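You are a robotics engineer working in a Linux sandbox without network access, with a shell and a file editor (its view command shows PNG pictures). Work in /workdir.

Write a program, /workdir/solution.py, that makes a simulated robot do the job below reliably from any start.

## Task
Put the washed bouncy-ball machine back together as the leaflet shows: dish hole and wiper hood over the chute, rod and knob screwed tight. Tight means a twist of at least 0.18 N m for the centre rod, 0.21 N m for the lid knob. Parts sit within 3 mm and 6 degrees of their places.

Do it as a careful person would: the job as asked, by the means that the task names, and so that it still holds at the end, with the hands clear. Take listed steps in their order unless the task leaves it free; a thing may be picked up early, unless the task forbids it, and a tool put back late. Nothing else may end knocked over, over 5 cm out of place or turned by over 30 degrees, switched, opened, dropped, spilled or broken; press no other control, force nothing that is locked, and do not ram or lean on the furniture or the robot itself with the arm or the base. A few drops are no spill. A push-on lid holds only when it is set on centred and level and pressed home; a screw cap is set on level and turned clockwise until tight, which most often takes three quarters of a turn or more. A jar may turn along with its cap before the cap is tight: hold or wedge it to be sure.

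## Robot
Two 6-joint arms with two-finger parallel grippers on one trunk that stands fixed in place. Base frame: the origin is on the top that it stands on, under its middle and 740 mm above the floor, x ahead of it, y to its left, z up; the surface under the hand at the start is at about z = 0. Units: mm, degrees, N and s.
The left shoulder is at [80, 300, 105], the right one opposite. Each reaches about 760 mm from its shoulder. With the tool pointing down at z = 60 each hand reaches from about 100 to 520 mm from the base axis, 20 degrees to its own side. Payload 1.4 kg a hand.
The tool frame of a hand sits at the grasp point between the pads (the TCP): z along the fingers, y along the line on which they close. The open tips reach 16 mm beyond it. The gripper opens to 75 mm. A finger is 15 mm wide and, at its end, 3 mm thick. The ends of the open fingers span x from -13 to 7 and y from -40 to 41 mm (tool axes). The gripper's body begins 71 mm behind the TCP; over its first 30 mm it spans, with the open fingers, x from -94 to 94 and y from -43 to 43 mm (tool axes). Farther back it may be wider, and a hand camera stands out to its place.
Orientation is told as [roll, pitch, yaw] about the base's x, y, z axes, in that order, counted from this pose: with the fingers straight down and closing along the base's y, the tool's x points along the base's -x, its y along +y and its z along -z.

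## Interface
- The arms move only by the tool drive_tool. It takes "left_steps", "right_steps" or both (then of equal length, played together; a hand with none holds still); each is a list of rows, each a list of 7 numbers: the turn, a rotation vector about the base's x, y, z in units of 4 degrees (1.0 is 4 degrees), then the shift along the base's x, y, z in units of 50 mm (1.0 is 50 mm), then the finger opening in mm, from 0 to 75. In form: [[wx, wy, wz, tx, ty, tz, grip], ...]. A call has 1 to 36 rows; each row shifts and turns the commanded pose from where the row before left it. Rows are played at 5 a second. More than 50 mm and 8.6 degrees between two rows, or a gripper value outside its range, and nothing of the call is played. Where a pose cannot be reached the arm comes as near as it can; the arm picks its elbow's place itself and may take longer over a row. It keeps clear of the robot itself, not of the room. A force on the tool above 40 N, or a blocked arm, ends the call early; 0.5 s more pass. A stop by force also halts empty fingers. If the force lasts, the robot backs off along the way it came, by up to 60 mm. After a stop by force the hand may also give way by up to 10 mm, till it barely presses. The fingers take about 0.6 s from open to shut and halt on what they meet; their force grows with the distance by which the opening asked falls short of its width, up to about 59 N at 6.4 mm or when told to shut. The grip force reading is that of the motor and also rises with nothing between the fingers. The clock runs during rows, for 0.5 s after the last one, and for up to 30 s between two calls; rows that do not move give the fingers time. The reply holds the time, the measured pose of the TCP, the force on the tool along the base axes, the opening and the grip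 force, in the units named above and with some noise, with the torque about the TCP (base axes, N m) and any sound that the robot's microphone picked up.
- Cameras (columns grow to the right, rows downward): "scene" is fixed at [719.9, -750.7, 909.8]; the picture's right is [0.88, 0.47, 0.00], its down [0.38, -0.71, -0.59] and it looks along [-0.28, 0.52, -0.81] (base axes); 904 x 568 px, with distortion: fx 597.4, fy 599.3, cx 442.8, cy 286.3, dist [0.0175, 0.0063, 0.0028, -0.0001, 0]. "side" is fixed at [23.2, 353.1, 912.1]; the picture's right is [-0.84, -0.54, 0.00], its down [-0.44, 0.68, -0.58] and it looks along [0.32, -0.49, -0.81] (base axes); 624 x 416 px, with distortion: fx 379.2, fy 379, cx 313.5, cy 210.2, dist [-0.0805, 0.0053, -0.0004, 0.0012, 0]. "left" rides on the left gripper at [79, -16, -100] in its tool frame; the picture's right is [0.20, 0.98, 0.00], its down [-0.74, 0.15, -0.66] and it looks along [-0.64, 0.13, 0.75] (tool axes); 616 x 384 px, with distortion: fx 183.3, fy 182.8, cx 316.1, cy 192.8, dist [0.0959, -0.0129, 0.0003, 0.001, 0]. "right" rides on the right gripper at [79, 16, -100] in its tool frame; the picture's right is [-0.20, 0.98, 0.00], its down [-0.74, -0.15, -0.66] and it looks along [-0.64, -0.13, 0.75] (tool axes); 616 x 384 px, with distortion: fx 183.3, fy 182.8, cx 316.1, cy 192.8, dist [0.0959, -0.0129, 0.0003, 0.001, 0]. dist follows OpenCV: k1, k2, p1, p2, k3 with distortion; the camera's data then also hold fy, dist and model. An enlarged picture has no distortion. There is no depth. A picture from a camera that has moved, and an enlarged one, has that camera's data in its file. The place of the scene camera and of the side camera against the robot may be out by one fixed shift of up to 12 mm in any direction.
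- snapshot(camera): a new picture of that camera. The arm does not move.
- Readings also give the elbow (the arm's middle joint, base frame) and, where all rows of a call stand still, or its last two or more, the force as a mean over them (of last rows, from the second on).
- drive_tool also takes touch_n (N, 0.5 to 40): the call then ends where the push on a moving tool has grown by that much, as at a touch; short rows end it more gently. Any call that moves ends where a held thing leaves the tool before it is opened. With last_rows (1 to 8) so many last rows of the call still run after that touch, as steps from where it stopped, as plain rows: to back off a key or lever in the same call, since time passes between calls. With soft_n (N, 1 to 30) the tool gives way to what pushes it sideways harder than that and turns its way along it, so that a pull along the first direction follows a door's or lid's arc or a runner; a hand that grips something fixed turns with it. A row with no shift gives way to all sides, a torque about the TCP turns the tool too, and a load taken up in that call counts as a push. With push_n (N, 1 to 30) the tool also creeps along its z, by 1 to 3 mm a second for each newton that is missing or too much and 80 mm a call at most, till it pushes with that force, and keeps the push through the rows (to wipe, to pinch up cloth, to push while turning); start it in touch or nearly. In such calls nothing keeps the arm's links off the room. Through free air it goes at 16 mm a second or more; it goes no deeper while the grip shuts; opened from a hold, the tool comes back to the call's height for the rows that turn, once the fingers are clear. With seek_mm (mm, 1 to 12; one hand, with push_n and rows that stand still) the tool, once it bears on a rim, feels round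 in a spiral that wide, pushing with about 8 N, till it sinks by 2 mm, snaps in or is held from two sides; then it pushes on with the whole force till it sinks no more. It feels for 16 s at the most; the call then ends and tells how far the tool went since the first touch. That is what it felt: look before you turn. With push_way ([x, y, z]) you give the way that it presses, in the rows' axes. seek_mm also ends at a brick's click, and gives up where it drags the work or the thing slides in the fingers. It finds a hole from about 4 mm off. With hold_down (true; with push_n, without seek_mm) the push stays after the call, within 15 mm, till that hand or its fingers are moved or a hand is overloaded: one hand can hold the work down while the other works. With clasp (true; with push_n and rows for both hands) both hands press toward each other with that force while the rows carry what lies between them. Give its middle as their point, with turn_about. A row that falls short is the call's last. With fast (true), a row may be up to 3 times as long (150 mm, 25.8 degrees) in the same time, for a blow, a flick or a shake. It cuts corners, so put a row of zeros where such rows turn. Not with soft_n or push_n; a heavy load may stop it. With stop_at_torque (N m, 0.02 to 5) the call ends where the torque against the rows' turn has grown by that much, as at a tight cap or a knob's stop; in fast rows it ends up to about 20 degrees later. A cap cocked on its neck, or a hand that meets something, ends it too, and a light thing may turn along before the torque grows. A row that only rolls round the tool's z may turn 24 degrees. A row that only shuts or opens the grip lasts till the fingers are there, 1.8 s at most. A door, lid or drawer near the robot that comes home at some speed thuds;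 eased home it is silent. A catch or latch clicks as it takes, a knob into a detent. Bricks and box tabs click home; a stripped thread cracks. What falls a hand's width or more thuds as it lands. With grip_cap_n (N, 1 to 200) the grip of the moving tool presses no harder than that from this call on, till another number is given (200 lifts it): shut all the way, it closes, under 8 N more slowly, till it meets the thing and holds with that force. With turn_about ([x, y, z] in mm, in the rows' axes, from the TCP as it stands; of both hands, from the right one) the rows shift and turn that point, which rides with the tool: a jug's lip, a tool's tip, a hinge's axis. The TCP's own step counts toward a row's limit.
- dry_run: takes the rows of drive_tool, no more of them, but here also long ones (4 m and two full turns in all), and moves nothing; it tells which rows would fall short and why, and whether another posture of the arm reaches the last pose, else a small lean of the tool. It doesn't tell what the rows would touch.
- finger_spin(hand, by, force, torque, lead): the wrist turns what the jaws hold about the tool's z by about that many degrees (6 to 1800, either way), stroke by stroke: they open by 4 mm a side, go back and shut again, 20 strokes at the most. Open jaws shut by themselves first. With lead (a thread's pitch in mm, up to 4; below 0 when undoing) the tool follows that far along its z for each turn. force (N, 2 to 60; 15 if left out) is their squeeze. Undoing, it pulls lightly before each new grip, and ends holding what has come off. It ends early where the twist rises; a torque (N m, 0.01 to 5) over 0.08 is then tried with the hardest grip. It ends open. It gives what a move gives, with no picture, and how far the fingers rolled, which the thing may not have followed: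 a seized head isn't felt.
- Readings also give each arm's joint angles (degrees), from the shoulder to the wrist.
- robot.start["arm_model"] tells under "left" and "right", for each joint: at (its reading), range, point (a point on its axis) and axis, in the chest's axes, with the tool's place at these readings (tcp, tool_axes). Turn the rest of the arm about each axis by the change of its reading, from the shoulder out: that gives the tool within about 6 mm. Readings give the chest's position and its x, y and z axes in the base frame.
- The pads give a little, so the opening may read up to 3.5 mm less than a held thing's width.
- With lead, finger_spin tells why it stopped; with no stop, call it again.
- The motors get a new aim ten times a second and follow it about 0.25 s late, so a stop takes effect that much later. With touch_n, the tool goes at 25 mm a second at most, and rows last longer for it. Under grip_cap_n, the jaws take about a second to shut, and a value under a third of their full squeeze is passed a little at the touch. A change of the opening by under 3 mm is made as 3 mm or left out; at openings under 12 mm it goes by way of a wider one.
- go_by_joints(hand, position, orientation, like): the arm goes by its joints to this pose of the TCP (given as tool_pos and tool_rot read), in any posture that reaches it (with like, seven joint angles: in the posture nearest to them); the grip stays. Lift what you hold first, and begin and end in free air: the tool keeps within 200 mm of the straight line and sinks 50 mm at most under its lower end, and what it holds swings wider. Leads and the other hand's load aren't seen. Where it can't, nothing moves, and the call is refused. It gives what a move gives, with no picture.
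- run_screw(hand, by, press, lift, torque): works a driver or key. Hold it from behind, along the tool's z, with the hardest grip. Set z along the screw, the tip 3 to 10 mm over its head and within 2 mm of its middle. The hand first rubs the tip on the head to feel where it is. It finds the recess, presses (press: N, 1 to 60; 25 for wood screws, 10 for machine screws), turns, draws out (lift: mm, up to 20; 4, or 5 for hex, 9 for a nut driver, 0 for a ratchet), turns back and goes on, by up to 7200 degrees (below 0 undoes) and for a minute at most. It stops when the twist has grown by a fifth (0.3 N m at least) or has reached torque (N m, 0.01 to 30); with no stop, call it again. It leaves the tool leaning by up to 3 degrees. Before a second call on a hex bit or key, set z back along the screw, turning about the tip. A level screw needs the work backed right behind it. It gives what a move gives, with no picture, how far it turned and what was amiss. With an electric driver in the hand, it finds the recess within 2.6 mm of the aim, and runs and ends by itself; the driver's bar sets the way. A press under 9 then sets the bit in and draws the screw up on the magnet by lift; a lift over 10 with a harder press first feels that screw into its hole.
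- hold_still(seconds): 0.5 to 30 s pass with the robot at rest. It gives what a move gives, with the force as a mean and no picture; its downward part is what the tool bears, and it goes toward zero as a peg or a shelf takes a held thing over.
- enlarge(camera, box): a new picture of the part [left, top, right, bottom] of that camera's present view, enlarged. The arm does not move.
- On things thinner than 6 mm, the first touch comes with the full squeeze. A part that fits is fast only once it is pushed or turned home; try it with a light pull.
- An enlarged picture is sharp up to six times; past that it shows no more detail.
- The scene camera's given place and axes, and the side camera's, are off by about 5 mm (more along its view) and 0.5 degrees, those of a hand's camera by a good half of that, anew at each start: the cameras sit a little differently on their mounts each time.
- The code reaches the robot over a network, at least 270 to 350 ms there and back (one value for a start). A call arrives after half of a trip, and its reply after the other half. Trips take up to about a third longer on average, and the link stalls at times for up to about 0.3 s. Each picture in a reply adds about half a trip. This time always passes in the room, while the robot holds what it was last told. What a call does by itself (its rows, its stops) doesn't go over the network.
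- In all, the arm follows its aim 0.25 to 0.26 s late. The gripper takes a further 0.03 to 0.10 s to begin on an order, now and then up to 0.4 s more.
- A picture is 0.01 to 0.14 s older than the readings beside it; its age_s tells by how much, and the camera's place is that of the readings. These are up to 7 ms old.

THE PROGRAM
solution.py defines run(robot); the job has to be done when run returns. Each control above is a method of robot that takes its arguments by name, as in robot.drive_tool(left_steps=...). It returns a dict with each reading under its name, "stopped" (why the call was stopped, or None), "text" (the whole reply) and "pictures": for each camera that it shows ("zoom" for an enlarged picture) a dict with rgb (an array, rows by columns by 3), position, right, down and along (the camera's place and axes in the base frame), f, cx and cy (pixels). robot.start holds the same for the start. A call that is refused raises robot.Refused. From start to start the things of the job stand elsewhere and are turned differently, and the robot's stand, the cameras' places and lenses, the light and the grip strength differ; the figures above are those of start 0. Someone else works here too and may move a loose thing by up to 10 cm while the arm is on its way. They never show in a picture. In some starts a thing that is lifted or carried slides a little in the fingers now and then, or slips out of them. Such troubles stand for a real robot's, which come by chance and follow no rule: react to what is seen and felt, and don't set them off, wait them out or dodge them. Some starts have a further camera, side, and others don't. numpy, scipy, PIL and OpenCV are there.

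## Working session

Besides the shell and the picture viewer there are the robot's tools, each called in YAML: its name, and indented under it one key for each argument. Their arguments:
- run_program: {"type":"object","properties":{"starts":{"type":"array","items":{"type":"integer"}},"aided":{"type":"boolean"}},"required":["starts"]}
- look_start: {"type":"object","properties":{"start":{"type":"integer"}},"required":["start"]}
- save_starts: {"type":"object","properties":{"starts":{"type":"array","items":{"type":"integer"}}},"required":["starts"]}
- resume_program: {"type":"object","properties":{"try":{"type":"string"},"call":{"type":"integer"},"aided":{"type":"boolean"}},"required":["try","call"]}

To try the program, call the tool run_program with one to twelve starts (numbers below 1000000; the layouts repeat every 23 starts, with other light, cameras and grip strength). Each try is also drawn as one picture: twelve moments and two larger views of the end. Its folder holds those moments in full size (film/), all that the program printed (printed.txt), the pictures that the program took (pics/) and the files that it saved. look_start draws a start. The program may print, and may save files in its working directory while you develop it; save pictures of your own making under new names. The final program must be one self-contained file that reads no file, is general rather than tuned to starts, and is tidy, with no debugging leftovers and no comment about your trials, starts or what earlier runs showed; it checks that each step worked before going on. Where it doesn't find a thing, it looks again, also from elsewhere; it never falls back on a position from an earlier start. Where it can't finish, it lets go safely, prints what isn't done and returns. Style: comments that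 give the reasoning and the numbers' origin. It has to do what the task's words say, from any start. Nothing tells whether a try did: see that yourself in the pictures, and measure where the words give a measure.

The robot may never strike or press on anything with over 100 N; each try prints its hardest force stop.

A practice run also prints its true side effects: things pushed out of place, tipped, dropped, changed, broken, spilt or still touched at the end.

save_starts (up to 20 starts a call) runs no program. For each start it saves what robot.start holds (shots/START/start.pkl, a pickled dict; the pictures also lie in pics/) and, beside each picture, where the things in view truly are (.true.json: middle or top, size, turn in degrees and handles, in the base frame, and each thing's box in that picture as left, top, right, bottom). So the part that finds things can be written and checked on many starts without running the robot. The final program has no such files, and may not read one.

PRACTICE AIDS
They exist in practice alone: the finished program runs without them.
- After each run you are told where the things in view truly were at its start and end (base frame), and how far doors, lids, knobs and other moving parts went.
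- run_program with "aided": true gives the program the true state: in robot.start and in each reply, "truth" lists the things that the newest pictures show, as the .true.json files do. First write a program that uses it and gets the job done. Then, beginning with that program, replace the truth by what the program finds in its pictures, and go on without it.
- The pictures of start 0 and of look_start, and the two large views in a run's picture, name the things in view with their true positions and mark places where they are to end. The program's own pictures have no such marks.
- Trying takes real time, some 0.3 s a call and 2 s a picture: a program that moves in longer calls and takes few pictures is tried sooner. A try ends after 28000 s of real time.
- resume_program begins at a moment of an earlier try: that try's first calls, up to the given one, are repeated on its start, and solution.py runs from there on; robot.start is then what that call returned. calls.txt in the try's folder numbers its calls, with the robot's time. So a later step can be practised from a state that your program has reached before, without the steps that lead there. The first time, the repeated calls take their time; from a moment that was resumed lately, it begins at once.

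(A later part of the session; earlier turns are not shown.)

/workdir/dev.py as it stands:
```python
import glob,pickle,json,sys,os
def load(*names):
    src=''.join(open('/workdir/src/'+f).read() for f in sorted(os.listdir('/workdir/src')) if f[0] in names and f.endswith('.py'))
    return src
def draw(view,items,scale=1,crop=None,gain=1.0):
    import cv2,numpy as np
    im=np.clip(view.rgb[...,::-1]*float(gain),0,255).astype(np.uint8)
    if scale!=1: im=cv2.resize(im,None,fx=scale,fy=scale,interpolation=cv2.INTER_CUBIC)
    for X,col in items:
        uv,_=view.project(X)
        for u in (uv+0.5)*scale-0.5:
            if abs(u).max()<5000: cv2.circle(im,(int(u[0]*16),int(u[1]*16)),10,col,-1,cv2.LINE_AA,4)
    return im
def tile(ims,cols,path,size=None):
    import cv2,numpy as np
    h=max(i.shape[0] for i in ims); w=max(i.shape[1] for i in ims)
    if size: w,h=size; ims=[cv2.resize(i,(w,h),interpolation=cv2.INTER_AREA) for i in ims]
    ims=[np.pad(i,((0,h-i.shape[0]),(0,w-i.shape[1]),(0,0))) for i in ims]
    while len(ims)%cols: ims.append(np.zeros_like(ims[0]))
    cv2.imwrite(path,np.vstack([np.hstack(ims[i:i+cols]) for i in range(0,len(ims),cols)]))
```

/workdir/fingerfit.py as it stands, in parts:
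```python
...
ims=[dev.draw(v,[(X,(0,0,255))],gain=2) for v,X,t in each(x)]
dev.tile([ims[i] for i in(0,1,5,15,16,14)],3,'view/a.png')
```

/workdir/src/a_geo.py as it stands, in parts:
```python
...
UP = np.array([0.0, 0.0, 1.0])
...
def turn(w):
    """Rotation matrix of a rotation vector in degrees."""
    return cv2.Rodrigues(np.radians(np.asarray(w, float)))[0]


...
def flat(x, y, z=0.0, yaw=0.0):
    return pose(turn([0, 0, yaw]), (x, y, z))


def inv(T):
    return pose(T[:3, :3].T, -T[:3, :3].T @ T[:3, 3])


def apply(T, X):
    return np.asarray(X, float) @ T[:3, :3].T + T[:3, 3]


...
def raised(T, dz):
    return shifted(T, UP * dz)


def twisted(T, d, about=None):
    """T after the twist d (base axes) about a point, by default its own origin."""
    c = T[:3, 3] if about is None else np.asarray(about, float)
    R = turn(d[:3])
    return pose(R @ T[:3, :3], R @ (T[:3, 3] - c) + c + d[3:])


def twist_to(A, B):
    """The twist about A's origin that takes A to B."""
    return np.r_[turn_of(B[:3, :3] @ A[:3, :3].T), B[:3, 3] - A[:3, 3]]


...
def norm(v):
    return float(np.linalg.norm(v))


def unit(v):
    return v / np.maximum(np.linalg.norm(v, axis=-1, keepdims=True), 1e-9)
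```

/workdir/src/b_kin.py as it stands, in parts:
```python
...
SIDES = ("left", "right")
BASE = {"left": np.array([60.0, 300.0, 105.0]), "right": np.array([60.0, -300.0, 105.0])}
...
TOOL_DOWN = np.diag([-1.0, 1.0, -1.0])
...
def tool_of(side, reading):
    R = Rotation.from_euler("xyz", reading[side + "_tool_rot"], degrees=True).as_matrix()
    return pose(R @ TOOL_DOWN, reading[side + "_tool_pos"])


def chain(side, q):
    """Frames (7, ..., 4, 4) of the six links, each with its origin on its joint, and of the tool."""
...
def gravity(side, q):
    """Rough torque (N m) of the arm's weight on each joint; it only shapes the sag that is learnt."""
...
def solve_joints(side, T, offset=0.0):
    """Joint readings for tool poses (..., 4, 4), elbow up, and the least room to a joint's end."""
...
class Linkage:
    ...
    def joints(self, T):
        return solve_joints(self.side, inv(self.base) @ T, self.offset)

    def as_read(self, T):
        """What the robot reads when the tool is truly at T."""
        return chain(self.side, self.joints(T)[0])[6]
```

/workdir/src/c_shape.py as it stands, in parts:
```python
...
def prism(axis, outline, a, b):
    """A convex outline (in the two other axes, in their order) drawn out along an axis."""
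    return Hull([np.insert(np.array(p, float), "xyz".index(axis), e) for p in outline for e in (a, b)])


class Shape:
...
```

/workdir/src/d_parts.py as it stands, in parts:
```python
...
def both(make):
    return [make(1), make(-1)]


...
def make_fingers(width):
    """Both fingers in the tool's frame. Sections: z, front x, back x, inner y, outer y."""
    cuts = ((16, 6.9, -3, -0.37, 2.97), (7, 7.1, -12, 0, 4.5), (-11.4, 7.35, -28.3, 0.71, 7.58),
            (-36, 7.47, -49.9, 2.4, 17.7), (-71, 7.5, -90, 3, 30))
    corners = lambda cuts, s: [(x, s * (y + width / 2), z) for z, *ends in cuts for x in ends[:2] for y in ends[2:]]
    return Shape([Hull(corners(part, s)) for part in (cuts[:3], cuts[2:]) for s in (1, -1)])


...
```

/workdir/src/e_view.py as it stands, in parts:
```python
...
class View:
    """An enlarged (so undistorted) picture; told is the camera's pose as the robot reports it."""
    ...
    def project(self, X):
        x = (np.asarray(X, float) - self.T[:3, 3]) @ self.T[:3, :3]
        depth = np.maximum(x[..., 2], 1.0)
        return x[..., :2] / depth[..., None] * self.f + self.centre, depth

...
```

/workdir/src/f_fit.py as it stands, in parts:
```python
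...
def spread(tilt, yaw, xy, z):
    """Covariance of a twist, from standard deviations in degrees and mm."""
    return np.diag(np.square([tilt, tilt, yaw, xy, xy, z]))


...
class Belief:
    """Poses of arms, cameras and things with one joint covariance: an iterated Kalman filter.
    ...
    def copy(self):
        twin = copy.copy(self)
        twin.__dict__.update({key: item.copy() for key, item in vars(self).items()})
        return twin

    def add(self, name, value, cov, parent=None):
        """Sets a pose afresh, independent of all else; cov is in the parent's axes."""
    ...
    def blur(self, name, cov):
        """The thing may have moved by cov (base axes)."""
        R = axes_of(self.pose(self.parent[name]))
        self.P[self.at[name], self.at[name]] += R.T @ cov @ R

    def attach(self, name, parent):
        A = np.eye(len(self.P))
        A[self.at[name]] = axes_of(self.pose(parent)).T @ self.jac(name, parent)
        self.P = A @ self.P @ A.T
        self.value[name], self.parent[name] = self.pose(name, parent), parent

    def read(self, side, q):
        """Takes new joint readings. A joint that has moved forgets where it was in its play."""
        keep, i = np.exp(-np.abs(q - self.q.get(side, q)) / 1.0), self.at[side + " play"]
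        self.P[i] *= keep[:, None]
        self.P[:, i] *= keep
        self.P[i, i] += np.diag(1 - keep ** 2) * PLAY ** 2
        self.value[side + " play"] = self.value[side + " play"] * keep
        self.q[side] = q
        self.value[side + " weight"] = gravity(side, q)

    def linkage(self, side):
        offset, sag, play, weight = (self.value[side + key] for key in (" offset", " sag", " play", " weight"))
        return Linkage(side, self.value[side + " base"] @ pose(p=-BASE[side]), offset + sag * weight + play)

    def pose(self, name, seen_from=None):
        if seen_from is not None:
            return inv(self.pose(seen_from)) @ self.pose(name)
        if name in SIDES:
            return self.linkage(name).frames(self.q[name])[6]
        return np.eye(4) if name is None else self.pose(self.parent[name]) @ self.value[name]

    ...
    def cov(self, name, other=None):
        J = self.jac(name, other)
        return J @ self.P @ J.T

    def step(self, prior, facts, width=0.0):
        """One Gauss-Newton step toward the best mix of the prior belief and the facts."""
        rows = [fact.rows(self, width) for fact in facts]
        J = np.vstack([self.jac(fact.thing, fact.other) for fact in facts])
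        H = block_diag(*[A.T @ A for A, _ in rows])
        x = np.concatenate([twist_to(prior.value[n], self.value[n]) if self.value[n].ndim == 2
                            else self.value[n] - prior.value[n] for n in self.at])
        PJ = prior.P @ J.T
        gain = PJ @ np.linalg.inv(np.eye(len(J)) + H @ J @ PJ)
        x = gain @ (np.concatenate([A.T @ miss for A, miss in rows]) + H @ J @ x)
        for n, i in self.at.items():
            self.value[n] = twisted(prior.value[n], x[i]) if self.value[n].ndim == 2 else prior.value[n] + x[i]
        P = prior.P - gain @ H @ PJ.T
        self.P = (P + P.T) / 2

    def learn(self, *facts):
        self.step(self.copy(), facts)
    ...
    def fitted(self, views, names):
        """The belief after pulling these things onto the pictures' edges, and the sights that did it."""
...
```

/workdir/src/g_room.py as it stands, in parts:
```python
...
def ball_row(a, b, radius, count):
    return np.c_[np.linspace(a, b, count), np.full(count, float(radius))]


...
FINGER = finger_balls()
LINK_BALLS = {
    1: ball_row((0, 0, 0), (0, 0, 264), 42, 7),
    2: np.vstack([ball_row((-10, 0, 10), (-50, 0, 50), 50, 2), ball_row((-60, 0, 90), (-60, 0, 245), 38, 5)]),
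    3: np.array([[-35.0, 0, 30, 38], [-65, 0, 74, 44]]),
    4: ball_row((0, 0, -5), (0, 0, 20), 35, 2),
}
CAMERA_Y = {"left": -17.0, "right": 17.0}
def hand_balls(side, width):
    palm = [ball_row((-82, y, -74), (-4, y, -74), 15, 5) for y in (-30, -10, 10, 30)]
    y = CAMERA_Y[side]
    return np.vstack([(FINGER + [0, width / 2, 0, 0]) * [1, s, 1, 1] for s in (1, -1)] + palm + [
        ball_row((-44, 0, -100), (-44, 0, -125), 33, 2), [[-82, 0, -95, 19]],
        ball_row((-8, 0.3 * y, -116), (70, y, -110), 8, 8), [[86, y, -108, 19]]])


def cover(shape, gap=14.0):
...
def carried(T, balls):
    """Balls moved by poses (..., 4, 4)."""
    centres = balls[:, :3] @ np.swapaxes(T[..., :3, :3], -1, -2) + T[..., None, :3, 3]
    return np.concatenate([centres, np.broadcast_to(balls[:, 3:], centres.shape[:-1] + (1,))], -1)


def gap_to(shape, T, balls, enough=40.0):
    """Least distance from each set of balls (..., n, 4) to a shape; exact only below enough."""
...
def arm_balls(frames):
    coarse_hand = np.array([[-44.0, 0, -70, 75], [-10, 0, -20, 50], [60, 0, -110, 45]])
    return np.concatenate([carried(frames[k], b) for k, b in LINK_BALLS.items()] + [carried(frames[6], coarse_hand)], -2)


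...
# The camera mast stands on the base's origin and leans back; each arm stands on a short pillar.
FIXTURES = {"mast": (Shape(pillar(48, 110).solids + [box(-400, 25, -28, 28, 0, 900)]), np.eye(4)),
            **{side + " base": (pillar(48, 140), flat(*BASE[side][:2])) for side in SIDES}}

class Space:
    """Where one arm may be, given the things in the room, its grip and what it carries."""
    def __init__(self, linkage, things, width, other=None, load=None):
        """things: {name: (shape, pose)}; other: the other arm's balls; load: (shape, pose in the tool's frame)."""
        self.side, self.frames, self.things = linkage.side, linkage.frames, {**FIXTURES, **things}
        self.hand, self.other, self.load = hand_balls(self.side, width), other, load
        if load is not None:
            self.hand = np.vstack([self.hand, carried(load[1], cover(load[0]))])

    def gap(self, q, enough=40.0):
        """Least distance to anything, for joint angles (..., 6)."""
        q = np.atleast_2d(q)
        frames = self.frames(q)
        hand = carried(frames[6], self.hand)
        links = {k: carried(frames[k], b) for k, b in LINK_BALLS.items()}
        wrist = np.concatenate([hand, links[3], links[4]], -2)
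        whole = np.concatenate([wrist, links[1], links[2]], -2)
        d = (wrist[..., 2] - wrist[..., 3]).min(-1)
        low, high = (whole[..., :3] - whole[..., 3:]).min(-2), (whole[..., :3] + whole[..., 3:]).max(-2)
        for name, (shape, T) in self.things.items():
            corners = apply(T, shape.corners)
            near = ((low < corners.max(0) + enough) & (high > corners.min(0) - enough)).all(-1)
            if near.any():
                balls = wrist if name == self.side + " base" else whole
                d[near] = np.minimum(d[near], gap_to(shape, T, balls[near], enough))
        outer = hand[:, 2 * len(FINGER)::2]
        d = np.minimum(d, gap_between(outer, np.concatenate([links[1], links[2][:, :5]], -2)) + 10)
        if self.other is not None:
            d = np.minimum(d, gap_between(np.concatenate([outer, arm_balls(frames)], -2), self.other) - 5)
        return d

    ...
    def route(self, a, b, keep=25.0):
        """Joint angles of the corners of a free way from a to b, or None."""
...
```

```bash
cd /workdir; python3 - <<'E'
s=open('src/f_fit.py').read()
s=s.replace('''        self.value[side + " weight"] = gravity(side, q)
''','''        self.value[side + " weight"] = gravity(side, q)
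        self.refresh()

    def refresh(self):
        for side, q in self.q.items():
            self.value[side] = pose(p=-BASE[side]) @ chain(side, q + self.linkage(side).offset)[6]
''')
s=s.replace('''        if name in SIDES:
            return self.linkage(name).frames(self.q[name])[6]
''','')
s=s.replace('''        P = prior.P - gain @ H @ PJ.T
        self.P = (P + P.T) / 2
''','''        P = prior.P - gain @ H @ PJ.T
        self.P = (P + P.T) / 2
        self.refresh()
''')
open('src/f_fit.py','w').write(s)
s=open('src/g_room.py').read()
s=s.replace('''        for name, (shape, T) in self.things.items():
''','''        for name, (shape, T, pad) in self.things.items():
''').replace("gap_to(shape, T, balls[near], enough))","gap_to(shape, T, balls[near], enough + pad) - pad)")
s=s.replace("< corners.max(0) + enough) & (high > corners.min(0) - enough)","< corners.max(0) + enough + pad) & (high > corners.min(0) - enough - pad)")
s=s.replace("0, 900)]), np.eye(4)),","0, 900)]), np.eye(4), 5),").replace("flat(*BASE[side][:2])) for","flat(*BASE[side][:2]), 5) for")
s=s.replace("{name: (shape, pose)}; other: the other arm's balls; load: (shape, pose in the tool's frame).","{name: (shape, pose, extra distance)}; other: the other arm's balls; load: (shape, pose in hand).")
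s=s.replace('''    y = CAMERA_Y[side]
    return np.vstack([(FINGER + [0, width / 2, 0, 0]) * [1, s, 1, 1] for s in (1, -1)] + palm + [
        ball_row((-44, 0, -100), (-44, 0, -125), 33, 2), [[-82, 0, -95, 19]],
        ball_row((-8, 0.3 * y, -116), (70, y, -110), 8, 8), [[86, y, -108, 19]]])
''','''    y = CAMERA_Y[side]
    bulk = np.vstack(palm + [ball_row((-44, 0, -100), (-44, 0, -125), 33, 2), [[-82, 0, -95, 19]],
                             ball_row((-8, 0.3 * y, -116), (70, y, -110), 8, 8), [[86, y, -108, 19]]])
    # Only the fingers are known to the millimetre.
    return np.vstack([(FINGER + [0, width / 2, 0, 0]) * [1, s, 1, 1] for s in (1, -1)] + [bulk + [0, 0, 0, 4]])
''')
open('src/g_room.py','w').write(s)
E
cat > src/h_plan.py <<'E'


# ---------------------------------------------------------------- grasps

class Grasp:
    """The tool's pose in a part's frame, closing on a level line and leaning about that line."""

    def __init__(self, x, y, low, bearing, width, cost, lean):
        R = turn(UP * (bearing - 90)) @ turn([0, -lean, 0]) @ TOOL_DOWN
        tip = min(R[2] @ (7, 0, 16), R[2] @ (-3, 0, 16))
        self.T = pose(R, (x - 9 * R[0, 2], y - 9 * R[1, 2], low - tip))
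        self.low, self.width, self.lean, self.cost = low, width, lean, cost + abs(lean - 5) / 30
        self.wide, self.loose = min(75.0, width + 18), max(13.0, width + 7)


class Part:
    """seat: its place in the foot's frame. fold: in how many ways round it fits.

    stations: heights above the seat at which it is lined up on the way down, each a little above
    a narrow place; below guided it touches the machine. sites: where the fingers may close, as
    (x, y, height of the fingertips, bearing of the closing line, width, cost).
    """

    def __init__(self, name, seat, fold, stations, guided, sites):
        self.name, self.shape, self.seat, self.fold = name, SHAPES[name], flat(*seat), fold
        self.stations, self.guided, self.sites = stations, guided, sites
        self.turns = np.array([flat(0, 0, 0, 360 * k / fold) for k in range(fold)])

    @functools.cached_property
    def grasps(self):
        """Those that the open hand can reach from above without touching the part."""
        flips = (0,) if self.fold % 2 == 0 and all(s[:2] == (0, 0) for s in self.sites) else (0, 180)
        grasps = [Grasp(x, y, low, bearing + flip, width, cost, lean) for x, y, low, bearing, width, cost in self.sites
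                  for flip in flips for lean in (-25, -12, 0, 10, 20, 30, 40, 50, 60)]
        way = lambda g: np.array([raised(g.T, h) for h in (0, 8, 20, 40)])
        return [g for g in grasps if min(gap_to(self.shape, np.eye(4), carried(way(g), hand_balls(side, g.loose + 2))).min()
                                         for side in SIDES) > 0.5]


def round_sites(radius, low, width, count, cost=0.0):
    angles = np.arange(count) * (360 if radius else 180) / count
    return [(radius * np.cos(np.radians(a)), radius * np.sin(np.radians(a)), low, a, width, cost) for a in angles]


ROUND = 24  # a round part is tried every 15 degrees
PARTS = {part.name: part for part in (
    Part("cup", (0, 29, 12), 2, (45, 12), 7,
         [(0, 0, 17, 0, 56, 0), (0, 12.5, 20, 90, 2.8, 0.5), (26.5, 0, 22, 0, 2.8, 1.5)]),
    Part("chute", (0, -44.6, 12), 1, (45, 10), 5, [(0, 5, 12, 0, 38, 0), (0, -8, 12, 0, 38, 0.5)]),
    Part("body", (0, 0, 12), 1, (168, 39), 33,
         both(lambda s: (54.3 * s, 0, 76, 0, 3.4, 0)) + [(0, 54.3, 76, 90, 3.4, 0)]),
    Part("mechanism", (0, -55.5, 56), 1, (80, 61), 56, [(0, 1.45, 45.5, 90, 12.1, 0.5), (0, 1.45, 39, 90, 12.1, 0)]),
    Part("dish", (0, 0, 105), 1, (85, 64, 12), 59, round_sites(57, 13, 9.1, 16)),
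    Part("wheel", (0, 0, 116), 1, (72, 53, 16), 48, round_sites(0, 14, 28, 12)),
    Part("wiper", (0, 0, 130), 1, (50, 28, 15), 23, [(0, 0, 11, 0, 26, 0), (0, 0, 15.5, 90, 26, 1.5)]),
    Part("rod", (0, 0, 153), ROUND, (40, 16), 11, [(0, 0, 85, 0, 8, 0), (0, 0, 65, 0, 8, 0.5)]),
    Part("globe", (0, 0, 128.4), ROUND, (155, 21), 15, [(55.4, 0, 82, 0, 2.6, 0)]),
    Part("lid", (0, 0, 223), ROUND, (65, 51, 10), 45, [(0, 0, 20.5, 0, 36, 0)]),
    Part("knob", (0, 0, 255), ROUND, (40, 18), 13, [(0, 0, 7, 0, 31.4, 0)]),
)}


class Stand:
    """A part standing at T: what each grasp costs there, with the hand going straight up by lift."""

    def __init__(self, part, T, lift, linkages, space, opening):
        self.part, self.T, self.space, self.opening, self.checked = part, T, space, opening, {}
        tools = T @ part.turns @ np.array([g.T for g in part.grasps])[:, None]
        heights = np.array([pose(p=UP * h) for h in np.linspace(0, 1, 4) * lift])
        self.q, self.bound = {}, {}
        for side in SIDES:
            self.q[side], room = linkages[side].joints(heights @ tools[:, :, None])
            room = room.min(-1)
            self.bound[side] = np.where(room > 4, np.maximum(0, 20 - room) / 8, np.inf)

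    def least(self, side):
        return self.bound[side].min(1)

    def best(self, side, g):
        """(cost, way round) of a grasp, once the room it needs has been checked."""
        if (side, g) not in self.checked:
            best, space = (np.inf, 0), self.space(side, getattr(self.part.grasps[g], self.opening))
            for k in np.argsort(self.bound[side][g]):
                if self.bound[side][g, k] >= best[0] - 0.2:
                    break
                gap = space.gap(self.q[side][g, k], 12).min()
                if gap > 2:
                    best = min(best, (self.bound[side][g, k] + max(0, 10 - gap) / 4, k))
            self.checked[side, g] = best
        return self.checked[side, g]


class Leg:
    """One carry: the arm, the grasp, and how the part is turned for it at either end."""

    def __init__(self, cost, side, grasp, take, put, goal):
        self.cost, self.side, self.grasp, self.take, self.put, self.goal = cost, side, grasp, take, put, goal


def best_leg(start, end, limit=np.inf):
    part, best = start.part, None
    own = np.array([g.cost for g in part.grasps])
    for bound, side, g in sorted((c, side, g) for side in SIDES
                                 for g, c in enumerate(own + start.least(side) + end.least(side))):
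        if bound >= limit:
            break
        take = start.best(side, g)
        put = end.best(side, g) if np.isfinite(take[0]) else take
        if own[g] + take[0] + put[0] < limit:
            limit = own[g] + take[0] + put[0]
            best = Leg(limit, side, part.grasps[g], part.turns[take[1]], part.turns[put[1]], end.T)
    return best
E
cat > src/i_rig.py <<'E'


# ---------------------------------------------------------------- the robot

class Trouble(Exception):
    """A step did not work out."""


def ease(count):
    return (1 - np.cos(np.pi * np.arange(1, count + 1) / count)) / 2


class Rig:
    """The arms and cameras. All poses that go in and out are true ones, not readings."""

    def __init__(self, robot):
        self.robot, self.belief = robot, Belief()
        self.lenses, self.mounts, self.load = robot.start["pictures"], {}, None
        self.aim = {side: tool_of(side, robot.start) for side in SIDES}
        self.lag = {side: np.zeros(6) for side in SIDES}
        self.grip = {side: float(np.clip(robot.start[side + "_width"], 0, 75)) for side in SIDES}
        for camera, picture in self.lenses.items():
            told = View(camera, picture).told
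            # The spreads are the mounting errors that the task names.
            if camera in SIDES:
                self.mounts[camera] = inv(self.aim[camera]) @ told
                self.belief.add(camera + " eye", self.mounts[camera], spread(0.2, 0.2, 2.8, 2.8), camera)
            else:
                self.belief.add(camera + " eye", told, spread(0.5, 0.5, 8, 8))
        self.take(robot.start)

    def take(self, reply):
        self.reply = reply
        for side in SIDES:
            self.belief.read(side, solve_joints(side, tool_of(side, reply))[0])
            self.belief.shapes[side] = make_fingers(round(self.width(side)))

    def width(self, side):
        return self.reply[side + "_width"]

    def reading(self, side):
        return chain(side, self.belief.q[side])[6]

    def frames(self, side):
        return self.belief.linkage(side).frames(self.belief.q[side])

    def play(self, side, aims, **options):
        """Sends the command through these poses, one a row. Returns why it was stopped, or None."""
        for first in range(0, len(aims), 36):
            way = [self.aim[side]] + aims[first:first + 36]
            steps = [twist_to(a, b) / [4, 4, 4, 50, 50, 50] for a, b in zip(way, way[1:])]
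            self.take(self.robot.drive_tool(**{side + "_steps": [[*map(float, d), self.grip[side]] for d in steps]}, **options))
            self.aim[side] = way[-1]
            if self.reply["stopped"]:
                # After a stop the command lies on its way, as far along as the tool got.
                fine = [twisted(a, twist_to(a, b) * t) for a, b in zip(way, way[1:]) for t in np.linspace(0, 1, 9)]
                self.aim[side] = min(fine, key=lambda T: norm(twist_to(T, self.reading(side)) * [3, 3, 3, 1, 1, 1]))
                return self.reply["stopped"]
        return None

    def aim_for(self, side, T):
        return twisted(self.belief.linkage(side).as_read(T), self.lag[side])

    def note_lag(self, side):
        """At rest in free air: the soft joints hang a little off the command, so aim off by as much."""
        seen = twist_to(self.reading(side), self.aim[side])
        self.lag[side] += (seen - self.lag[side]) * (0.9 if norm((seen - self.lag[side])[3:]) > 2 else 0.5)

    def glide(self, side, *goals, pace=8.0, free=True, **options):
        """Straight lines through these poses, at about pace mm a row. Easing in beats the joints' friction."""
        aims = [self.aim[side]]
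        for T in goals:
            start = aims[-1]
            d = twist_to(start, self.aim_for(side, T))
            aims += [twisted(start, d * t) for t in ease(int(max(norm(d[3:]) / pace, norm(d[:3]) / 4)) + 3)]
        stopped = self.play(side, aims[1:] + aims[-1:], **options)
        if free and not stopped:
            self.note_lag(side)
        return stopped

    def follow(self, side, corners):
        """Goes through these joint angles, halting at each so that the lagging arm cuts no corner."""
        aims, pace = [], 0.7 if self.load else 1.0
        for a, b in zip(corners, corners[1:]):
            fine = chain(side, np.linspace(a, b, 20))[6]
            rates = np.array([twist_to(A, B) for A, B in zip(fine, fine[1:])]) * 19
            rows = max(np.linalg.norm(rates[:, 3:], axis=1).max() / 28, np.linalg.norm(rates[:, :3], axis=1).max() / 4.8)
            aims += [twisted(T, self.lag[side]) for T in chain(side, a + np.outer(ease(int(rows / pace) + 3), b - a))[6]]
            aims.append(aims[-1])
        stopped = self.play(side, aims)
        if not stopped:
            self.note_lag(side)
        return stopped

    def set_grip(self, side, opening):
        self.grip[side] = float(opening)
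        self.play(side, [self.aim[side]] * 3)

    def photo(self, camera, X=None):
        """An enlarged picture that holds the points X, or the whole view."""
        lens, belief = self.lenses[camera], self.belief
        size = np.array(lens["rgb"].shape[1::-1], float)
        low, high = np.zeros(2), size
        if X is not None:
            x = apply(inv(belief.pose(camera + " eye")), X)
            x = np.clip(x[:, :2] / np.maximum(x[:, 2:], 10), -1.5, 1.5)
            k1, k2 = lens.get("dist", (0, 0))[:2]
            r2 = (x * x).sum(1, keepdims=True)
            uv = np.clip(x * (1 + k1 * r2 + k2 * r2 ** 2) * lens["f"] + [lens["cx"], lens["cy"]], 0, size)
            half = np.clip(((uv.max(0) - uv.min(0) + 8) / size).max(), 1 / 6, 1) * size / 2
            middle = np.clip((uv.max(0) + uv.min(0)) / 2, half, size - half)
            low, high = middle - half, middle + half
        reply = self.robot.enlarge(camera=camera, box=[int(round(v)) for v in (*low, *high)])
        view = View(camera + " eye", reply["pictures"]["zoom"])
        if camera in SIDES:
            belief.read(camera, solve_joints(camera, view.told @ inv(self.mounts[camera]))[0])
        view.T = belief.pose(view.camera)
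        for side in SIDES:
            if side != camera:
                frames = self.frames(side)
                view.arms = np.vstack([view.arms, carried(frames[6], hand_balls(side, 75)[2 * len(FINGER):]),
                                       *(carried(frames[k], balls) for k, balls in LINK_BALLS.items())])
        return view
E
cat > src/k_job.py <<'E'


# ---------------------------------------------------------------- the job

ON_TABLE = spread(0.05, 1000, 1000, 0.1)
SEEN = {"globe": 0.28, "rod": 0.35, "chute": 0.35, "mechanism": 0.35}  # clear and shiny parts show fewer edges


class Job(Rig):
    def __init__(self, robot):
        super().__init__(robot)
        self.machine = ["foot"]

    # ---- looking

    def around(self, names, margin):
        X = np.vstack([apply(self.belief.pose(n), self.belief.shapes[n].corners) for n in names])
        return np.vstack([X + d for d in np.vstack([np.eye(3), -np.eye(3)]) * margin])

    def see(self, views, names):
        """Fits things to pictures. Those that the pictures don't bear out are left as they were.

        Returns each thing's share of edges found, or None where it is out of sight.
        """
        for name in names:
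            self.belief.blur(name, spread(0.03, 0.08, 0.08, 0.03))
        shares, names = {}, list(names)
        while names:
            trial, sights = self.belief.fitted(views, names)
            for name in names:
                mine = [s for s in sights if s.thing == name]
                count = sum(len(s.pts) for s in mine)
                shares[name] = sum(s.match * len(s.pts) for s in mine) / count if count > 25 else None
            wrong = [n for n in names if shares[n] is not None and shares[n] < SEEN.get(n, 0.4)]
            if not wrong:
                self.belief = trial
                break
            names = [n for n in names if n not in wrong]
        return shares

    def look(self, camera, names, X=None):
        doubt = max(np.sqrt(np.trace(self.belief.cov(n, camera + " eye")[3:, 3:])) for n in names)
        return self.see([self.photo(camera, self.around(names, 3 + 2 * doubt) if X is None else X)], names)

    # ---- moving about

    def space(self, side, opening, without=(), other=True):
        belief = self.belief
        things = {n: (shape, belief.pose(n), 0 if n in self.machine else 4 if n in SHAPES else 10)
                  for n, shape in belief.shapes.items() if n not in (*SIDES, *without) and belief.parent[n] not in SIDES}
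        load = self.load and other and belief.parent[self.load] == side and (SHAPES[self.load], belief.value[self.load])
        return Space(belief.linkage(side), things, opening, arm_balls(self.frames(SIDES[side == "left"])) if other else None,
                     load or None)

    def travel(self, side, q):
        for _ in range(2):
            corners = self.space(side, max(self.width(side), self.grip[side])).route(self.belief.q[side], q)
            if corners is None:
                raise Trouble("no free way for the %s arm" % side)
            if not self.follow(side, corners):
                return
        raise Trouble("the %s arm was stopped on its way" % side)

    def travel_to(self, side, T):
        q, room = self.belief.linkage(side).joints(T)
        if room < 1:
            raise Trouble("out of the %s arm's reach" % side)
        self.travel(side, q)

    def park(self, side):
        """Folds an arm up, high over its own side of the table."""
        q = np.array([50.0 if side == "left" else -50.0, -45, 85, 80, 0, 0])
        if np.abs(self.belief.q[side] - q).max() > 3:
            self.travel(side, q)

    # ---- planning

    def stand(self, part, T, lift, opening):
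        space = functools.lru_cache(None)(lambda side, width: self.space(side, width, [part.name], other=False))
        return Stand(part, T, lift, {side: self.belief.linkage(side) for side in SIDES}, space, opening)

    def plan(self, part):
        """The next carry: to the seat, or first to a spot on the table from where that is easier."""
        here = self.stand(part, self.belief.pose(part.name), 60, "wide")
        seat = self.stand(part, self.belief.pose("foot") @ part.seat, part.stations[0], "loose")
        return best_leg(here, seat)

    # ---- picking up

    def line_up(self, side, goal, names, within, X=None, free=True):
        """Looks and corrects till the tool is at goal(). Returns what the last look found."""
        for attempt in range(4):
            shares = self.look(side, names, X and X())
            miss = twist_to(self.belief.pose(side), goal())
            if (norm(miss[3:5]) < within and abs(miss[5]) < 2 and norm(miss[:3]) < within) or attempt == 3:
                break
            # A short step sticks in the joints' friction; a hop and a slow descent don't.
            self.glide(side, *([raised(goal(), 7)] if free else []), goal(), pace=4, free=free)
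        return shares

    def pick(self, part, leg):
        name, side, grasp = part.name, leg.side, leg.grasp
        tool = lambda h: raised(self.belief.pose(name) @ leg.take @ grasp.T, h)
        clear = min(40, part.shape.high[2] - grasp.low + 8)
        self.grip[side] = grasp.wide
        self.travel_to(side, tool(60))
        self.look(side, [name])
        self.glide(side, tool(60), tool(clear))
        self.line_up(side, lambda: tool(clear), [name], 2.0)
        self.glide(side, tool(0), pace=5)
        self.line_up(side, lambda: tool(0), [name], 1.5, free=False)
        self.set_grip(side, 0)
        if not grasp.width - 4.5 < self.width(side) < grasp.width + 2.5:
            raise Trouble("missed the " + name)
        self.load = name
        self.belief.add(name, inv(grasp.T), np.diag(np.square([1.5, 2.5, 2.5, 1.5, 0.6, 1.5])), side)
        self.glide(side, raised(self.belief.pose(side), 55))
        self.look(side, [name])

    # ---- putting in

    def insert(self, part, leg):
        name, side = part.name, leg.side
        seat = lambda h: self.belief.pose("foot") @ raised(part.seat, h) @ leg.put
        tool = lambda h: seat(h) @ inv(self.belief.value[name])
        names = [name] + self.machine
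        self.travel_to(side, tool(part.stations[0]))
        self.belief.blur(name, spread(1, 1, 0.7, 0.7))
        self.look(side, names)
        for before, h in zip(part.stations, part.stations[1:]):
            free = h > part.guided
            self.glide(side, tool(before), tool(h), pace=6, free=free)
            self.belief.blur(name, spread(0.3, 0.3, 0.2, 0.2))
            if not free:
                self.belief.blur("foot", spread(0.1, 1, 1, 0.1))
            self.line_up(side, lambda: tool(h), names, 0.8 if free else 1.5, free=free)
        self.glide(side, tool(-6), pace=3, free=False)
        self.belief.blur(name, spread(0.5, 0.5, 0.5, 0.5))
        self.belief.blur("foot", spread(0.1, 1, 1, 0.1))
        self.look(side, names)
        return twist_to(seat(0), self.belief.pose(name))

    def release(self, part, leg):
        name, side = part.name, leg.side
        self.glide(side, self.belief.pose(side), free=False)
        self.set_grip(side, leg.grasp.loose)
        self.load = None
        self.belief.attach(name, "foot")
        self.belief.blur(name, spread(1, 1, 0.7, 0.7))
        self.machine.append(name)
        self.glide(side, raised(self.belief.pose(side), min(part.stations[0], 45)), pace=6)
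        self.look(side, self.machine)

    def install(self, part):
        leg = self.plan(part)
        self.park(SIDES[leg.side == "left"])
        self.pick(part, leg)
        self.insert(part, leg)
        self.release(part, leg)
E
cat > truthinit.py <<'E'
NAMES={'machine foot':'foot','coin cup':'cup','ball chute':'chute','machine body':'body','coin mechanism':'mechanism','hopper dish':'dish','pocket wheel':'wheel','wiper plate':'wiper','clear globe':'globe','machine lid':'lid','centre rod':'rod','lid knob':'knob'}
def truth_pose(t):
    n=NAMES.get(t['name']); return flat(*t['centre'][:2],0,t['yaw'])@flat(0,{'foot':8,'wiper':4.6}.get(n,0))
def init_truth(job,truth):
    b=job.belief
    for t in truth:
        n=NAMES.get(t['name']); T=truth_pose(t)
        if n: sh=SHAPES[n]
        elif 'leaflet' in t['name']: n='leaflet'; sh=Shape([prism('x',[(-97,0),(-5,268),(97,268),(97,0)],-212,212)])
        else: n=t['name'][:10]; sh=Shape([box(-47,47,-47,47,0,122)])
        b.add(n,T,spread(.03,1.5 if n not in('rod','globe','lid','knob') else .01,1.5,.1)); b.shapes[n]=sh
E
cat > /tmp/t.py <<'E'
import dev,pickle,json,glob,time
exec(dev.load(*'abcdefghik')); exec(open('truthinit.py').read())
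np.set_printoptions(precision=2,suppress=True,linewidth=200)
class R: pass
t=time.time()
print({n:len(p.grasps) for n,p in PARTS.items()},time.time()-t)
for S in range(23):
    r=R(); r.start=pickle.load(open(f'shots/{S}/start.pkl','rb'))
    tr={}
    for f in glob.glob(f'shots/{S}/pics/*.true.json'):
        for t in json.load(open(f))['things']: tr[t['name']]=t
    j=Job(r); init_truth(j,tr.values()); line='%2d foot %s'%(S,j.belief.pose('foot')[:2,3].round()); t=time.time()
    for n,p in PARTS.items():
        if n not in j.belief.at: line+=' %s:??'%n[:4]; continue
        leg=j.plan(p)
        line+=' %s:'%n[:4]+('--' if leg is None else '%s%d/%.1f'%(leg.side[0],leg.grasp.lean,leg.cost))
        j.belief.add(n,p.seat,spread(1,1,1,1),'foot'); j.machine.append(n)
    print(line,round(time.time()-t,1))
E
python3 - < /tmp/t.py
```

```text
{'cup': 30, 'chute': 36, 'body': 48, 'mechanism': 34, 'dish': 192, 'wheel': 216, 'wiper': 36, 'rod': 18, 'globe': 12, 'lid': 9, 'knob': 9} 0.7466671466827393
 0 foot [ 293. -192.] cup:-- chut:r40/2.1 body:-- mech:-- dish:-- whee:r40/1.5 wipe:r40/3.9 rod:r50/1.5 glob:r50/5.0 lid:r50/1.6 knob:r50/3.6 0.1
 1 foot [179. -53.] cup:-- chut:-- body:-- mech:l30/0.8 dish:-- whee:r30/1.1 wipe:r30/2.4 rod:l40/1.4 glob:r50/3.2 lid:r50/1.5 knob:l40/3.3 0.3
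 2 foot [281. -15.] cup:-- chut:l50/4.9 body:l50/1.5 mech:l30/0.8 dish:-- whee:r30/1.2 wipe:-- rod:r40/1.4 glob:r50/2.9 lid:r50/1.5 knob:r40/3.3 0.3
 3 foot [372.  84.] cup:l50/3.2 chut:-- body:l60/1.8 mech:-- dish:l30/1.7 whee:-- wipe:-- rod:r50/1.7 glob:-- lid:l50/1.5 knob:l40/3.4 0.2
 4 foot [ 378. -186.] cup:-- chut:-- body:-- mech:r20/2.4 dish:r30/1.4 whee:r30/0.8 wipe:r30/4.2 rod:r40/1.4 glob:r50/2.9 lid:r50/1.5 knob:r40/3.2 0.2
 5 foot [298. -91.] cup:-- chut:l40/2.0 body:l60/1.8 mech:r30/1.3 dish:r30/1.7 whee:r40/1.2 wipe:r40/3.0 rod:r40/1.5 glob:r50/2.9 lid:r50/1.5 knob:r40/3.3 0.3
 6 foot [311.  58.] cup:-- chut:l40/2.0 body:-- mech:r30/0.8 dish:l30/3.3 whee:-- wipe:l50/3.7 rod:r50/1.5 glob:-- lid:r50/1.5 knob:l40/3.2 0.2
 7 foot [305. 223.] cup:l50/5.2 chut:l-25/5.9 body:-- mech:-- dish:l30/1.8 whee:l40/2.5 wipe:l30/3.0 rod:l50/1.5 glob:l50/4.3 lid:l50/1.5 knob:l50/3.6 0.3
 8 foot [ 292. -158.] cup:-- chut:-- body:-- mech:-- dish:l40/2.1 whee:r40/1.3 wipe:-- rod:r50/1.5 glob:r50/3.2 lid:r50/1.5 knob:r40/3.5 0.2
 9 foot [319.  56.] cup:-- chut:r40/2.0 body:l50/1.5 mech:r40/1.8 dish:l30/1.7 whee:l30/1.1 wipe:-- rod:r50/1.5 glob:-- lid:r50/1.5 knob:r50/3.6 0.2
10 foot [316. -35.] cup:-- chut:r40/5.4 body:l60/4.1 mech:-- dish:l40/1.5 whee:-- wipe:r40/3.4 rod:r40/1.4 glob:r50/2.9 lid:r50/1.9 knob:l50/3.6 0.3
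11 foot [ 309. -171.] cup:-- chut:r40/4.3 body:-- mech:r30/0.8 dish:r30/1.2 whee:r30/0.8 wipe:-- rod:r50/1.5 glob:r50/3.1 lid:r50/1.5 knob:r40/3.5 0.4
12 foot [345. -86.] cup:-- chut:-- body:r50/1.5 mech:-- dish:l40/5.0 whee:r-25/5.6 wipe:-- rod:r40/1.4 glob:r50/2.9 lid:r50/1.5 knob:r40/3.3 0.3
13 foot [225. 350.] cup:-- chut:-- body:-- mech:-- dish:l30/4.3 whee:l30/2.1 wipe:-- rod:l60/1.8 glob:-- lid:l50/2.8 knob:l50/4.8 0.2
14 foot [349.  14.] cup:-- chut:-- body:l50/1.5 mech:-- dish:-- whee:r40/1.2 wipe:-- rod:r50/1.5 glob:-- lid:r50/1.5 knob:l50/3.6 0.3
15 foot [ 318. -201.] cup:-- chut:-- body:-- mech:r30/0.8 dish:l50/2.6 whee:r40/1.5 wipe:-- rod:r50/1.5 glob:-- lid:r50/1.5 knob:r40/3.5 0.2
16 foot [336. -50.] cup:l50/2.1 chut:-- body:l60/1.8 mech:l40/1.7 dish:l40/1.5 whee:-- wipe:r30/2.5 rod:r40/1.4 glob:r50/3.0 lid:r50/1.5 knob:r40/3.3 0.2
17 foot [261.  15.] cup:-- chut:-- body:-- mech:-- dish:l30/1.9 whee:l40/1.2 wipe:r30/6.4 rod:r40/1.4 glob:r50/3.0 lid:r50/1.5 knob:l40/3.3 0.2
18 foot [ 305. -220.] cup:-- chut:-- body:-- mech:l50/2.2 dish:r40/3.0 whee:r30/1.7 wipe:r30/2.4 rod:r50/1.5 glob:r50/3.3 lid:r50/1.5 knob:r50/3.6 0.2
19 foot [ 322. -132.] cup:-- chut:-- body:-- mech:l50/2.2 dish:-- whee:r30/3.8 wipe:r50/5.7 rod:r40/1.5 glob:r50/2.9 lid:r50/1.5 knob:r40/3.3 0.3
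20 foot [ 265. -101.] cup:-- chut:-- body:l50/1.5 mech:l40/1.7 dish:r30/1.7 whee:r-25/8.1 wipe:r40/3.4 rod:r50/1.5 glob:r50/3.1 lid:r50/1.5 knob:l50/3.6 0.2
21 foot [278. -93.] cup:-- chut:-- body:-- mech:-- dish:l40/2.1 whee:r30/1.1 wipe:r30/4.0 rod:r50/1.5 glob:r50/3.0 lid:r50/1.5 knob:r40/3.3 0.2
22 foot [310. 193.] cup:-- chut:l40/3.1 body:-- mech:-- dish:l30/4.6 whee:l30/1.0 wipe:-- rod:l50/1.5 glob:l50/3.2 lid:l50/1.5 knob:l40/3.5 0.2
```

```bash
cd /workdir; cat > /tmp/t.py <<'E'
import dev,pickle,json,glob,time
exec(dev.load(*'abcdefghik')); exec(open('truthinit.py').read())
np.set_printoptions(precision=2,suppress=True,linewidth=200)
M={'foot':(SHAPES['foot'],np.eye(4))}
for n,p in PARTS.items():
    rows={}
    for g in p.grasps:
        for k,tn in enumerate(p.turns[:2 if p.fold==2 else 1]):
            way=np.array([raised(p.seat@tn@g.T,h) for h in np.linspace(0,p.stations[0],12)])
            gap=min(gap_to(s,T,carried(way,hand_balls('left',g.loose))).min() for s,T in M.values())
            y=g.T[:3,1]; key=(k,round(g.width),g.low,round(np.degrees(np.arctan2(y[1],y[0]))),tuple((g.T[:2,3]+9*g.T[:2,2]).round().astype(int).tolist()))
            rows.setdefault(key,[]).append('%d:%.0f'%(g.lean,gap))
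    print(n)
    for k,v in list(rows.items())[:(12 if n not in('dish','wheel') else 3)]: print('  ',k,' '.join(v))
    M[n]=(p.shape,p.seat)
E
python3 - < /tmp/t.py
```

```text
cup
   (0, 56, 17, 0, (0, 0)) -25:-14 -12:-14 0:-28 10:-36 20:-16 30:-13 40:-3 50:10 60:10
   (1, 56, 17, 0, (0, 0)) -25:-2 -12:1 0:-4 10:-7 20:-15 30:-28 40:-34 50:-18 60:-13
   (0, 56, 17, 180, (0, 0)) -25:-2 -12:1 0:-4 10:-7 20:-15 30:-28 40:-34 50:-18 60:-13
   (1, 56, 17, 180, (0, 0)) -25:-14 -12:-14 0:-28 10:-36 20:-16 30:-13 40:-3 50:10 60:10
   (0, 3, 20, 90, (0, 12)) 0:-14 10:-12 20:-13 30:-14 40:-12 50:-10
   (1, 3, 20, 90, (0, 12)) 0:-18 10:-16 20:-23 30:-23 40:-17 50:-17
   (0, 3, 20, -90, (0, 12)) 0:-14 10:-12 20:-13 30:-14 40:-12 50:-10
   (1, 3, 20, -90, (0, 12)) 0:-18 10:-16 20:-23 30:-23 40:-17 50:-17
chute
   (0, 38, 12, 0, (0, 5)) -25:-2 -12:-4 0:-4 10:-8 20:-10 30:-25 40:-38 50:-28 60:-17
   (0, 38, 12, 180, (0, 5)) -25:-16 -12:-18 0:-38 10:-26 20:-24 30:-13 40:7 50:8 60:8
   (0, 38, 12, 0, (0, -8)) -25:3 -12:-8 0:-3 10:-6 20:-9 30:-15 40:-36 50:-41 60:-24
   (0, 38, 12, 180, (0, -8)) -25:-15 -12:-31 0:-35 10:-17 20:-15 30:-0 40:8 50:8 60:8
body
   (0, 3, 76, 0, (54, 0)) -12:8 0:7 10:8 20:8 30:9 40:17 50:19 60:22
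   (0, 3, 76, 180, (54, 0)) -12:8 0:7 10:8 20:8 30:9 40:17 50:19 60:22
   (0, 3, 76, 0, (-54, 0)) -12:8 0:7 10:8 20:8 30:9 40:17 50:19 60:22
   (0, 3, 76, 180, (-54, 0)) -12:8 0:7 10:8 20:8 30:9 40:17 50:19 60:22
   (0, 3, 76, 90, (0, 54)) -12:8 0:7 10:8 20:8 30:9 40:17 50:19 60:22
   (0, 3, 76, -90, (0, 54)) -12:8 0:7 10:8 20:8 30:9 40:17 50:19 60:22
mechanism
   (0, 12, 45.5, 90, (0, 1)) -25:2 -12:7 0:8 10:11 20:15 30:15 40:11 50:8 60:7
   (0, 12, 45.5, -90, (0, 1)) -25:2 -12:7 0:8 10:11 20:15 30:15 40:11 50:8 60:7
   (0, 12, 39, 90, (0, 1)) -12:6 0:7 10:7 20:11 30:11 40:8 50:7 60:7
   (0, 12, 39, -90, (0, 1)) -12:6 0:7 10:7 20:11 30:11 40:8 50:7 60:7
dish
   (0, 9, 13, 0, (57, 0)) 0:6 10:6 20:6 30:6 40:6 50:6
   (0, 9, 13, 180, (57, 0)) 0:6 10:6 20:6 30:6 40:6 50:6
   (0, 9, 13, 23, (53, 22)) 0:6 10:6 20:6 30:6 40:6 50:6
wheel
   (0, 28, 14, 0, (0, 0)) -25:2 -12:10 0:10 10:10 20:10 30:10 40:10 50:10 60:10
   (0, 28, 14, 180, (0, 0)) -25:2 -12:10 0:10 10:10 20:10 30:10 40:10 50:10 60:10
   (0, 28, 14, 15, (0, 0)) -25:2 -12:9 0:9 10:9 20:9 30:9 40:9 50:9 60:9
wiper
   (0, 26, 11, 0, (0, 0)) -25:3 -12:3 0:3 10:4 20:4 30:4 40:4 50:4 60:3
   (0, 26, 11, 180, (0, 0)) -25:3 -12:3 0:3 10:4 20:4 30:4 40:4 50:4 60:3
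   (0, 26, 15.5, 90, (0, 0)) -25:6 -12:7 0:7 10:7 20:7 30:7 40:7 50:7 60:7
   (0, 26, 15.5, -90, (0, 0)) -25:6 -12:7 0:7 10:7 20:7 30:7 40:7 50:7 60:7
rod
   (0, 8, 85, 0, (0, 0)) -25:73 -12:74 0:74 10:74 20:74 30:74 40:74 50:70 60:52
   (0, 8, 65, 0, (0, 0)) -25:53 -12:54 0:54 10:54 20:54 30:54 40:54 50:53 60:52
globe
   (0, 3, 82, 0, (55, 0)) 0:21 10:22 20:24 30:25 40:27 50:29
   (0, 3, 82, 180, (55, 0)) 0:21 10:22 20:24 30:25 40:27 50:29
lid
   (0, 36, 20.5, 0, (0, 0)) -25:17 -12:17 0:17 10:17 20:17 30:17 40:17 50:17 60:17
knob
   (0, 31, 7, 0, (0, 0)) -25:8 -12:8 0:8 10:9 20:9 30:8 40:8 50:8 60:8
```

```bash
cd /workdir; cat > /tmp/t.py <<'E'
import dev,pickle
exec(dev.load(*'abcdefg'))
Z=pickle.load(open('runs/006_start0/grip.pkl','rb'))
for i,z in enumerate(Z): print(i,[type(a).__name__ if not isinstance(a,(str,int,float)) else a for a in z] if not isinstance(z,dict) else list(z))
E
python3 - < /tmp/t.py | head -40; tail -32 runs/006_start0/solution.py
```

```text
0 ['list', 75, 'dict', 'dict']
1 ['list', 10, 'dict', 'dict']
2 ['list', 75, 'dict', 'dict']
3 ['list', 10, 'dict', 'dict']
4 ['list', 75, 'dict', 'dict']
5 ['list', 10, 'dict', 'dict']
6 ['list', 75, 'dict', 'dict']
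7 ['list', 10, 'dict', 'dict']
8 ['list', 75, 'dict', 'dict']
9 ['list', 10, 'dict', 'dict']
10 ['left', 75, 'dict', 'dict']
11 ['right', 75, 'dict', 'dict']
12 ['left', 60, 'dict', 'dict']
13 ['right', 60, 'dict', 'dict']
14 ['left', 45, 'dict', 'dict']
15 ['right', 45, 'dict', 'dict']
16 ['left', 30, 'dict', 'dict']
17 ['right', 30, 'dict', 'dict']
18 ['left', 15, 'dict', 'dict']
19 ['right', 15, 'dict', 'dict']
20 ['left', 0, 'dict', 'dict']
21 ['right', 0, 'dict', 'dict']
    side='right'
    def rows_to(A,B,grip,step=30,ang=6):
        d=twist_to(A,B); n=int(max(1,np.ceil(max(norm(d[:3])/ang,norm(d[3:])/step))))
        return [list(d[:3]/n/4)+list(d[3:]/n/50)+[grip]]*n
    def goq(q,grip):
        nonlocal r
        q0=joints_of(side,r); n=int(np.abs(q-q0).max()/3.5)+1; rows=[]; A=tool_of(side,r)
        for k in range(1,n+1):
            B=chain(side,q0+(q-q0)*k/n)[-1]; rows+=rows_to(A,B,grip,49,8.5); A=B
        rows+=[[0]*6+[grip]]*3
        while rows:
            r=robot.drive_tool(**{side+'_steps':rows[:36]}); rows=rows[36:]; print(r['text'],file=log)
    goq(np.array([0,0,65,70,0,0.]),75)
    Q=rng.uniform([-20,-30,30,-80,-80,-110],[60,30,100,80,80,110],(6000,6)); Ts=np.array([chain(side,q)[-1] for q in Q])
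    ok=(Ts[:,2,3]>300)&(Ts[:,0,3]<480)&(Ts[:,0,3]>200)&(v.shows(v.project(Ts[:,:3,3]-90*Ts[:,:3,2])[0],70))
    Q,Ts=Q[ok],Ts[ok]
    E=np.einsum('nij,ni->nj',Ts[:,:3,:3],unit(v.T[:3,3]-Ts[:,:3,3]+60*Ts[:,:3,2]))
    for d in ([1,0,0],[-1,0,0],[0,1,0],[0,-1,0],[0,0,1]):
        k=(E@d).argmax(); print(d,E[k].round(2),Q[k].round())
        goq(Q[k],75)
        for g in (75,10):
            r=robot.drive_tool(right_steps=[[0]*6+[g]]*2)
            T=tool_of(side,r); u,z=v.project(apply(T,[-20,0,-80])); h=125*v.f/z
            p=robot.enlarge(camera='scene',box=[int(max(0,u[0]-h)),int(max(0,u[1]-h)),int(min(903,u[0]+h)),int(min(567,u[1]+h))])
            out.append((d,g,p['pictures']['zoom'],{k:v for k,v in r.items() if k not in('pictures','truth')}))
    goq(np.array([0,0,65,70,0,0.]),75)
    for g in (75,60,45,30,15,0):
        r=robot.drive_tool(right_steps=[[0]*6+[g]]*3,left_steps=[[0]*6+[g]]*3)
        for s in SIDES:
            p=robot.enlarge(camera=s,box=[0,0,616,384] if g in(75,0) else [196,110,436,260])
            out.append((s,g,p['pictures']['zoom'],{k:v for k,v in r.items() if k not in('pictures','truth')}))
    pickle.dump(out,open('grip.pkl','wb'))
```

```bash
cd /workdir; cat > /tmp/t.py <<'E'
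import dev,pickle
exec(dev.load(*'abcdefg'))
np.set_printoptions(precision=2,suppress=True,linewidth=200)
Z=pickle.load(open('runs/006_start0/grip.pkl','rb'))
ims=[]
for i in (0,1,2,4,6,9):
    d,g,p,r=Z[i]; v=View('scene',p); T=tool_of('right',r)
    e=unit(apply(inv(T),v.T[:3,3])); print(i,e)
    ax=np.argmax(np.abs(e))
    # orthographic-like resample in the tool frame
    a,b=[k for k in range(3) if k!=ax]
    lim={0:(-120,120),1:(-120,120),2:(-200,40)}; px=2.5
    A,B=np.meshgrid(np.arange(*lim[a],1/px),np.arange(*lim[b],1/px))
    X=np.insert(np.dstack([A,B]),ax,{0:-30,1:0,2:-71}[ax],axis=2)
    im=cv2.remap(v.rgb[...,::-1].copy(),v.project(apply(T,X))[0].astype(np.float32),None,cv2.INTER_CUBIC)
    im=(255*(im/255.)**0.5).astype(np.uint8); o=im.copy()
    for t in range(-200,121,20):
        if lim[a][0]<t<lim[a][1]: x=int((t-lim[a][0])*px); cv2.line(o,(x,0),(x,600),(255,255,0),1); cv2.putText(im,str(t),(x-10,595),0,.35,(0,0,255))
        if lim[b][0]<t<lim[b][1]: y=int((t-lim[b][0])*px); cv2.line(o,(0,y),(600,y),(255,255,0),1); cv2.putText(im,str(t),(0,y),0,.35,(0,0,255))
    ims.append(cv2.addWeighted(im,.8,o,.2,0))
dev.tile(ims,3,'view/a.png')
E
python3 - < /tmp/t.py
```

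```text
0 [ 0.99 -0.   -0.16]
1 [ 0.99  0.   -0.16]
2 [-0.99  0.11 -0.08]
4 [-0.16  0.99  0.03]
6 [-0.07 -0.99 -0.08]
9 [-0.09  0.02  1.  ]
```

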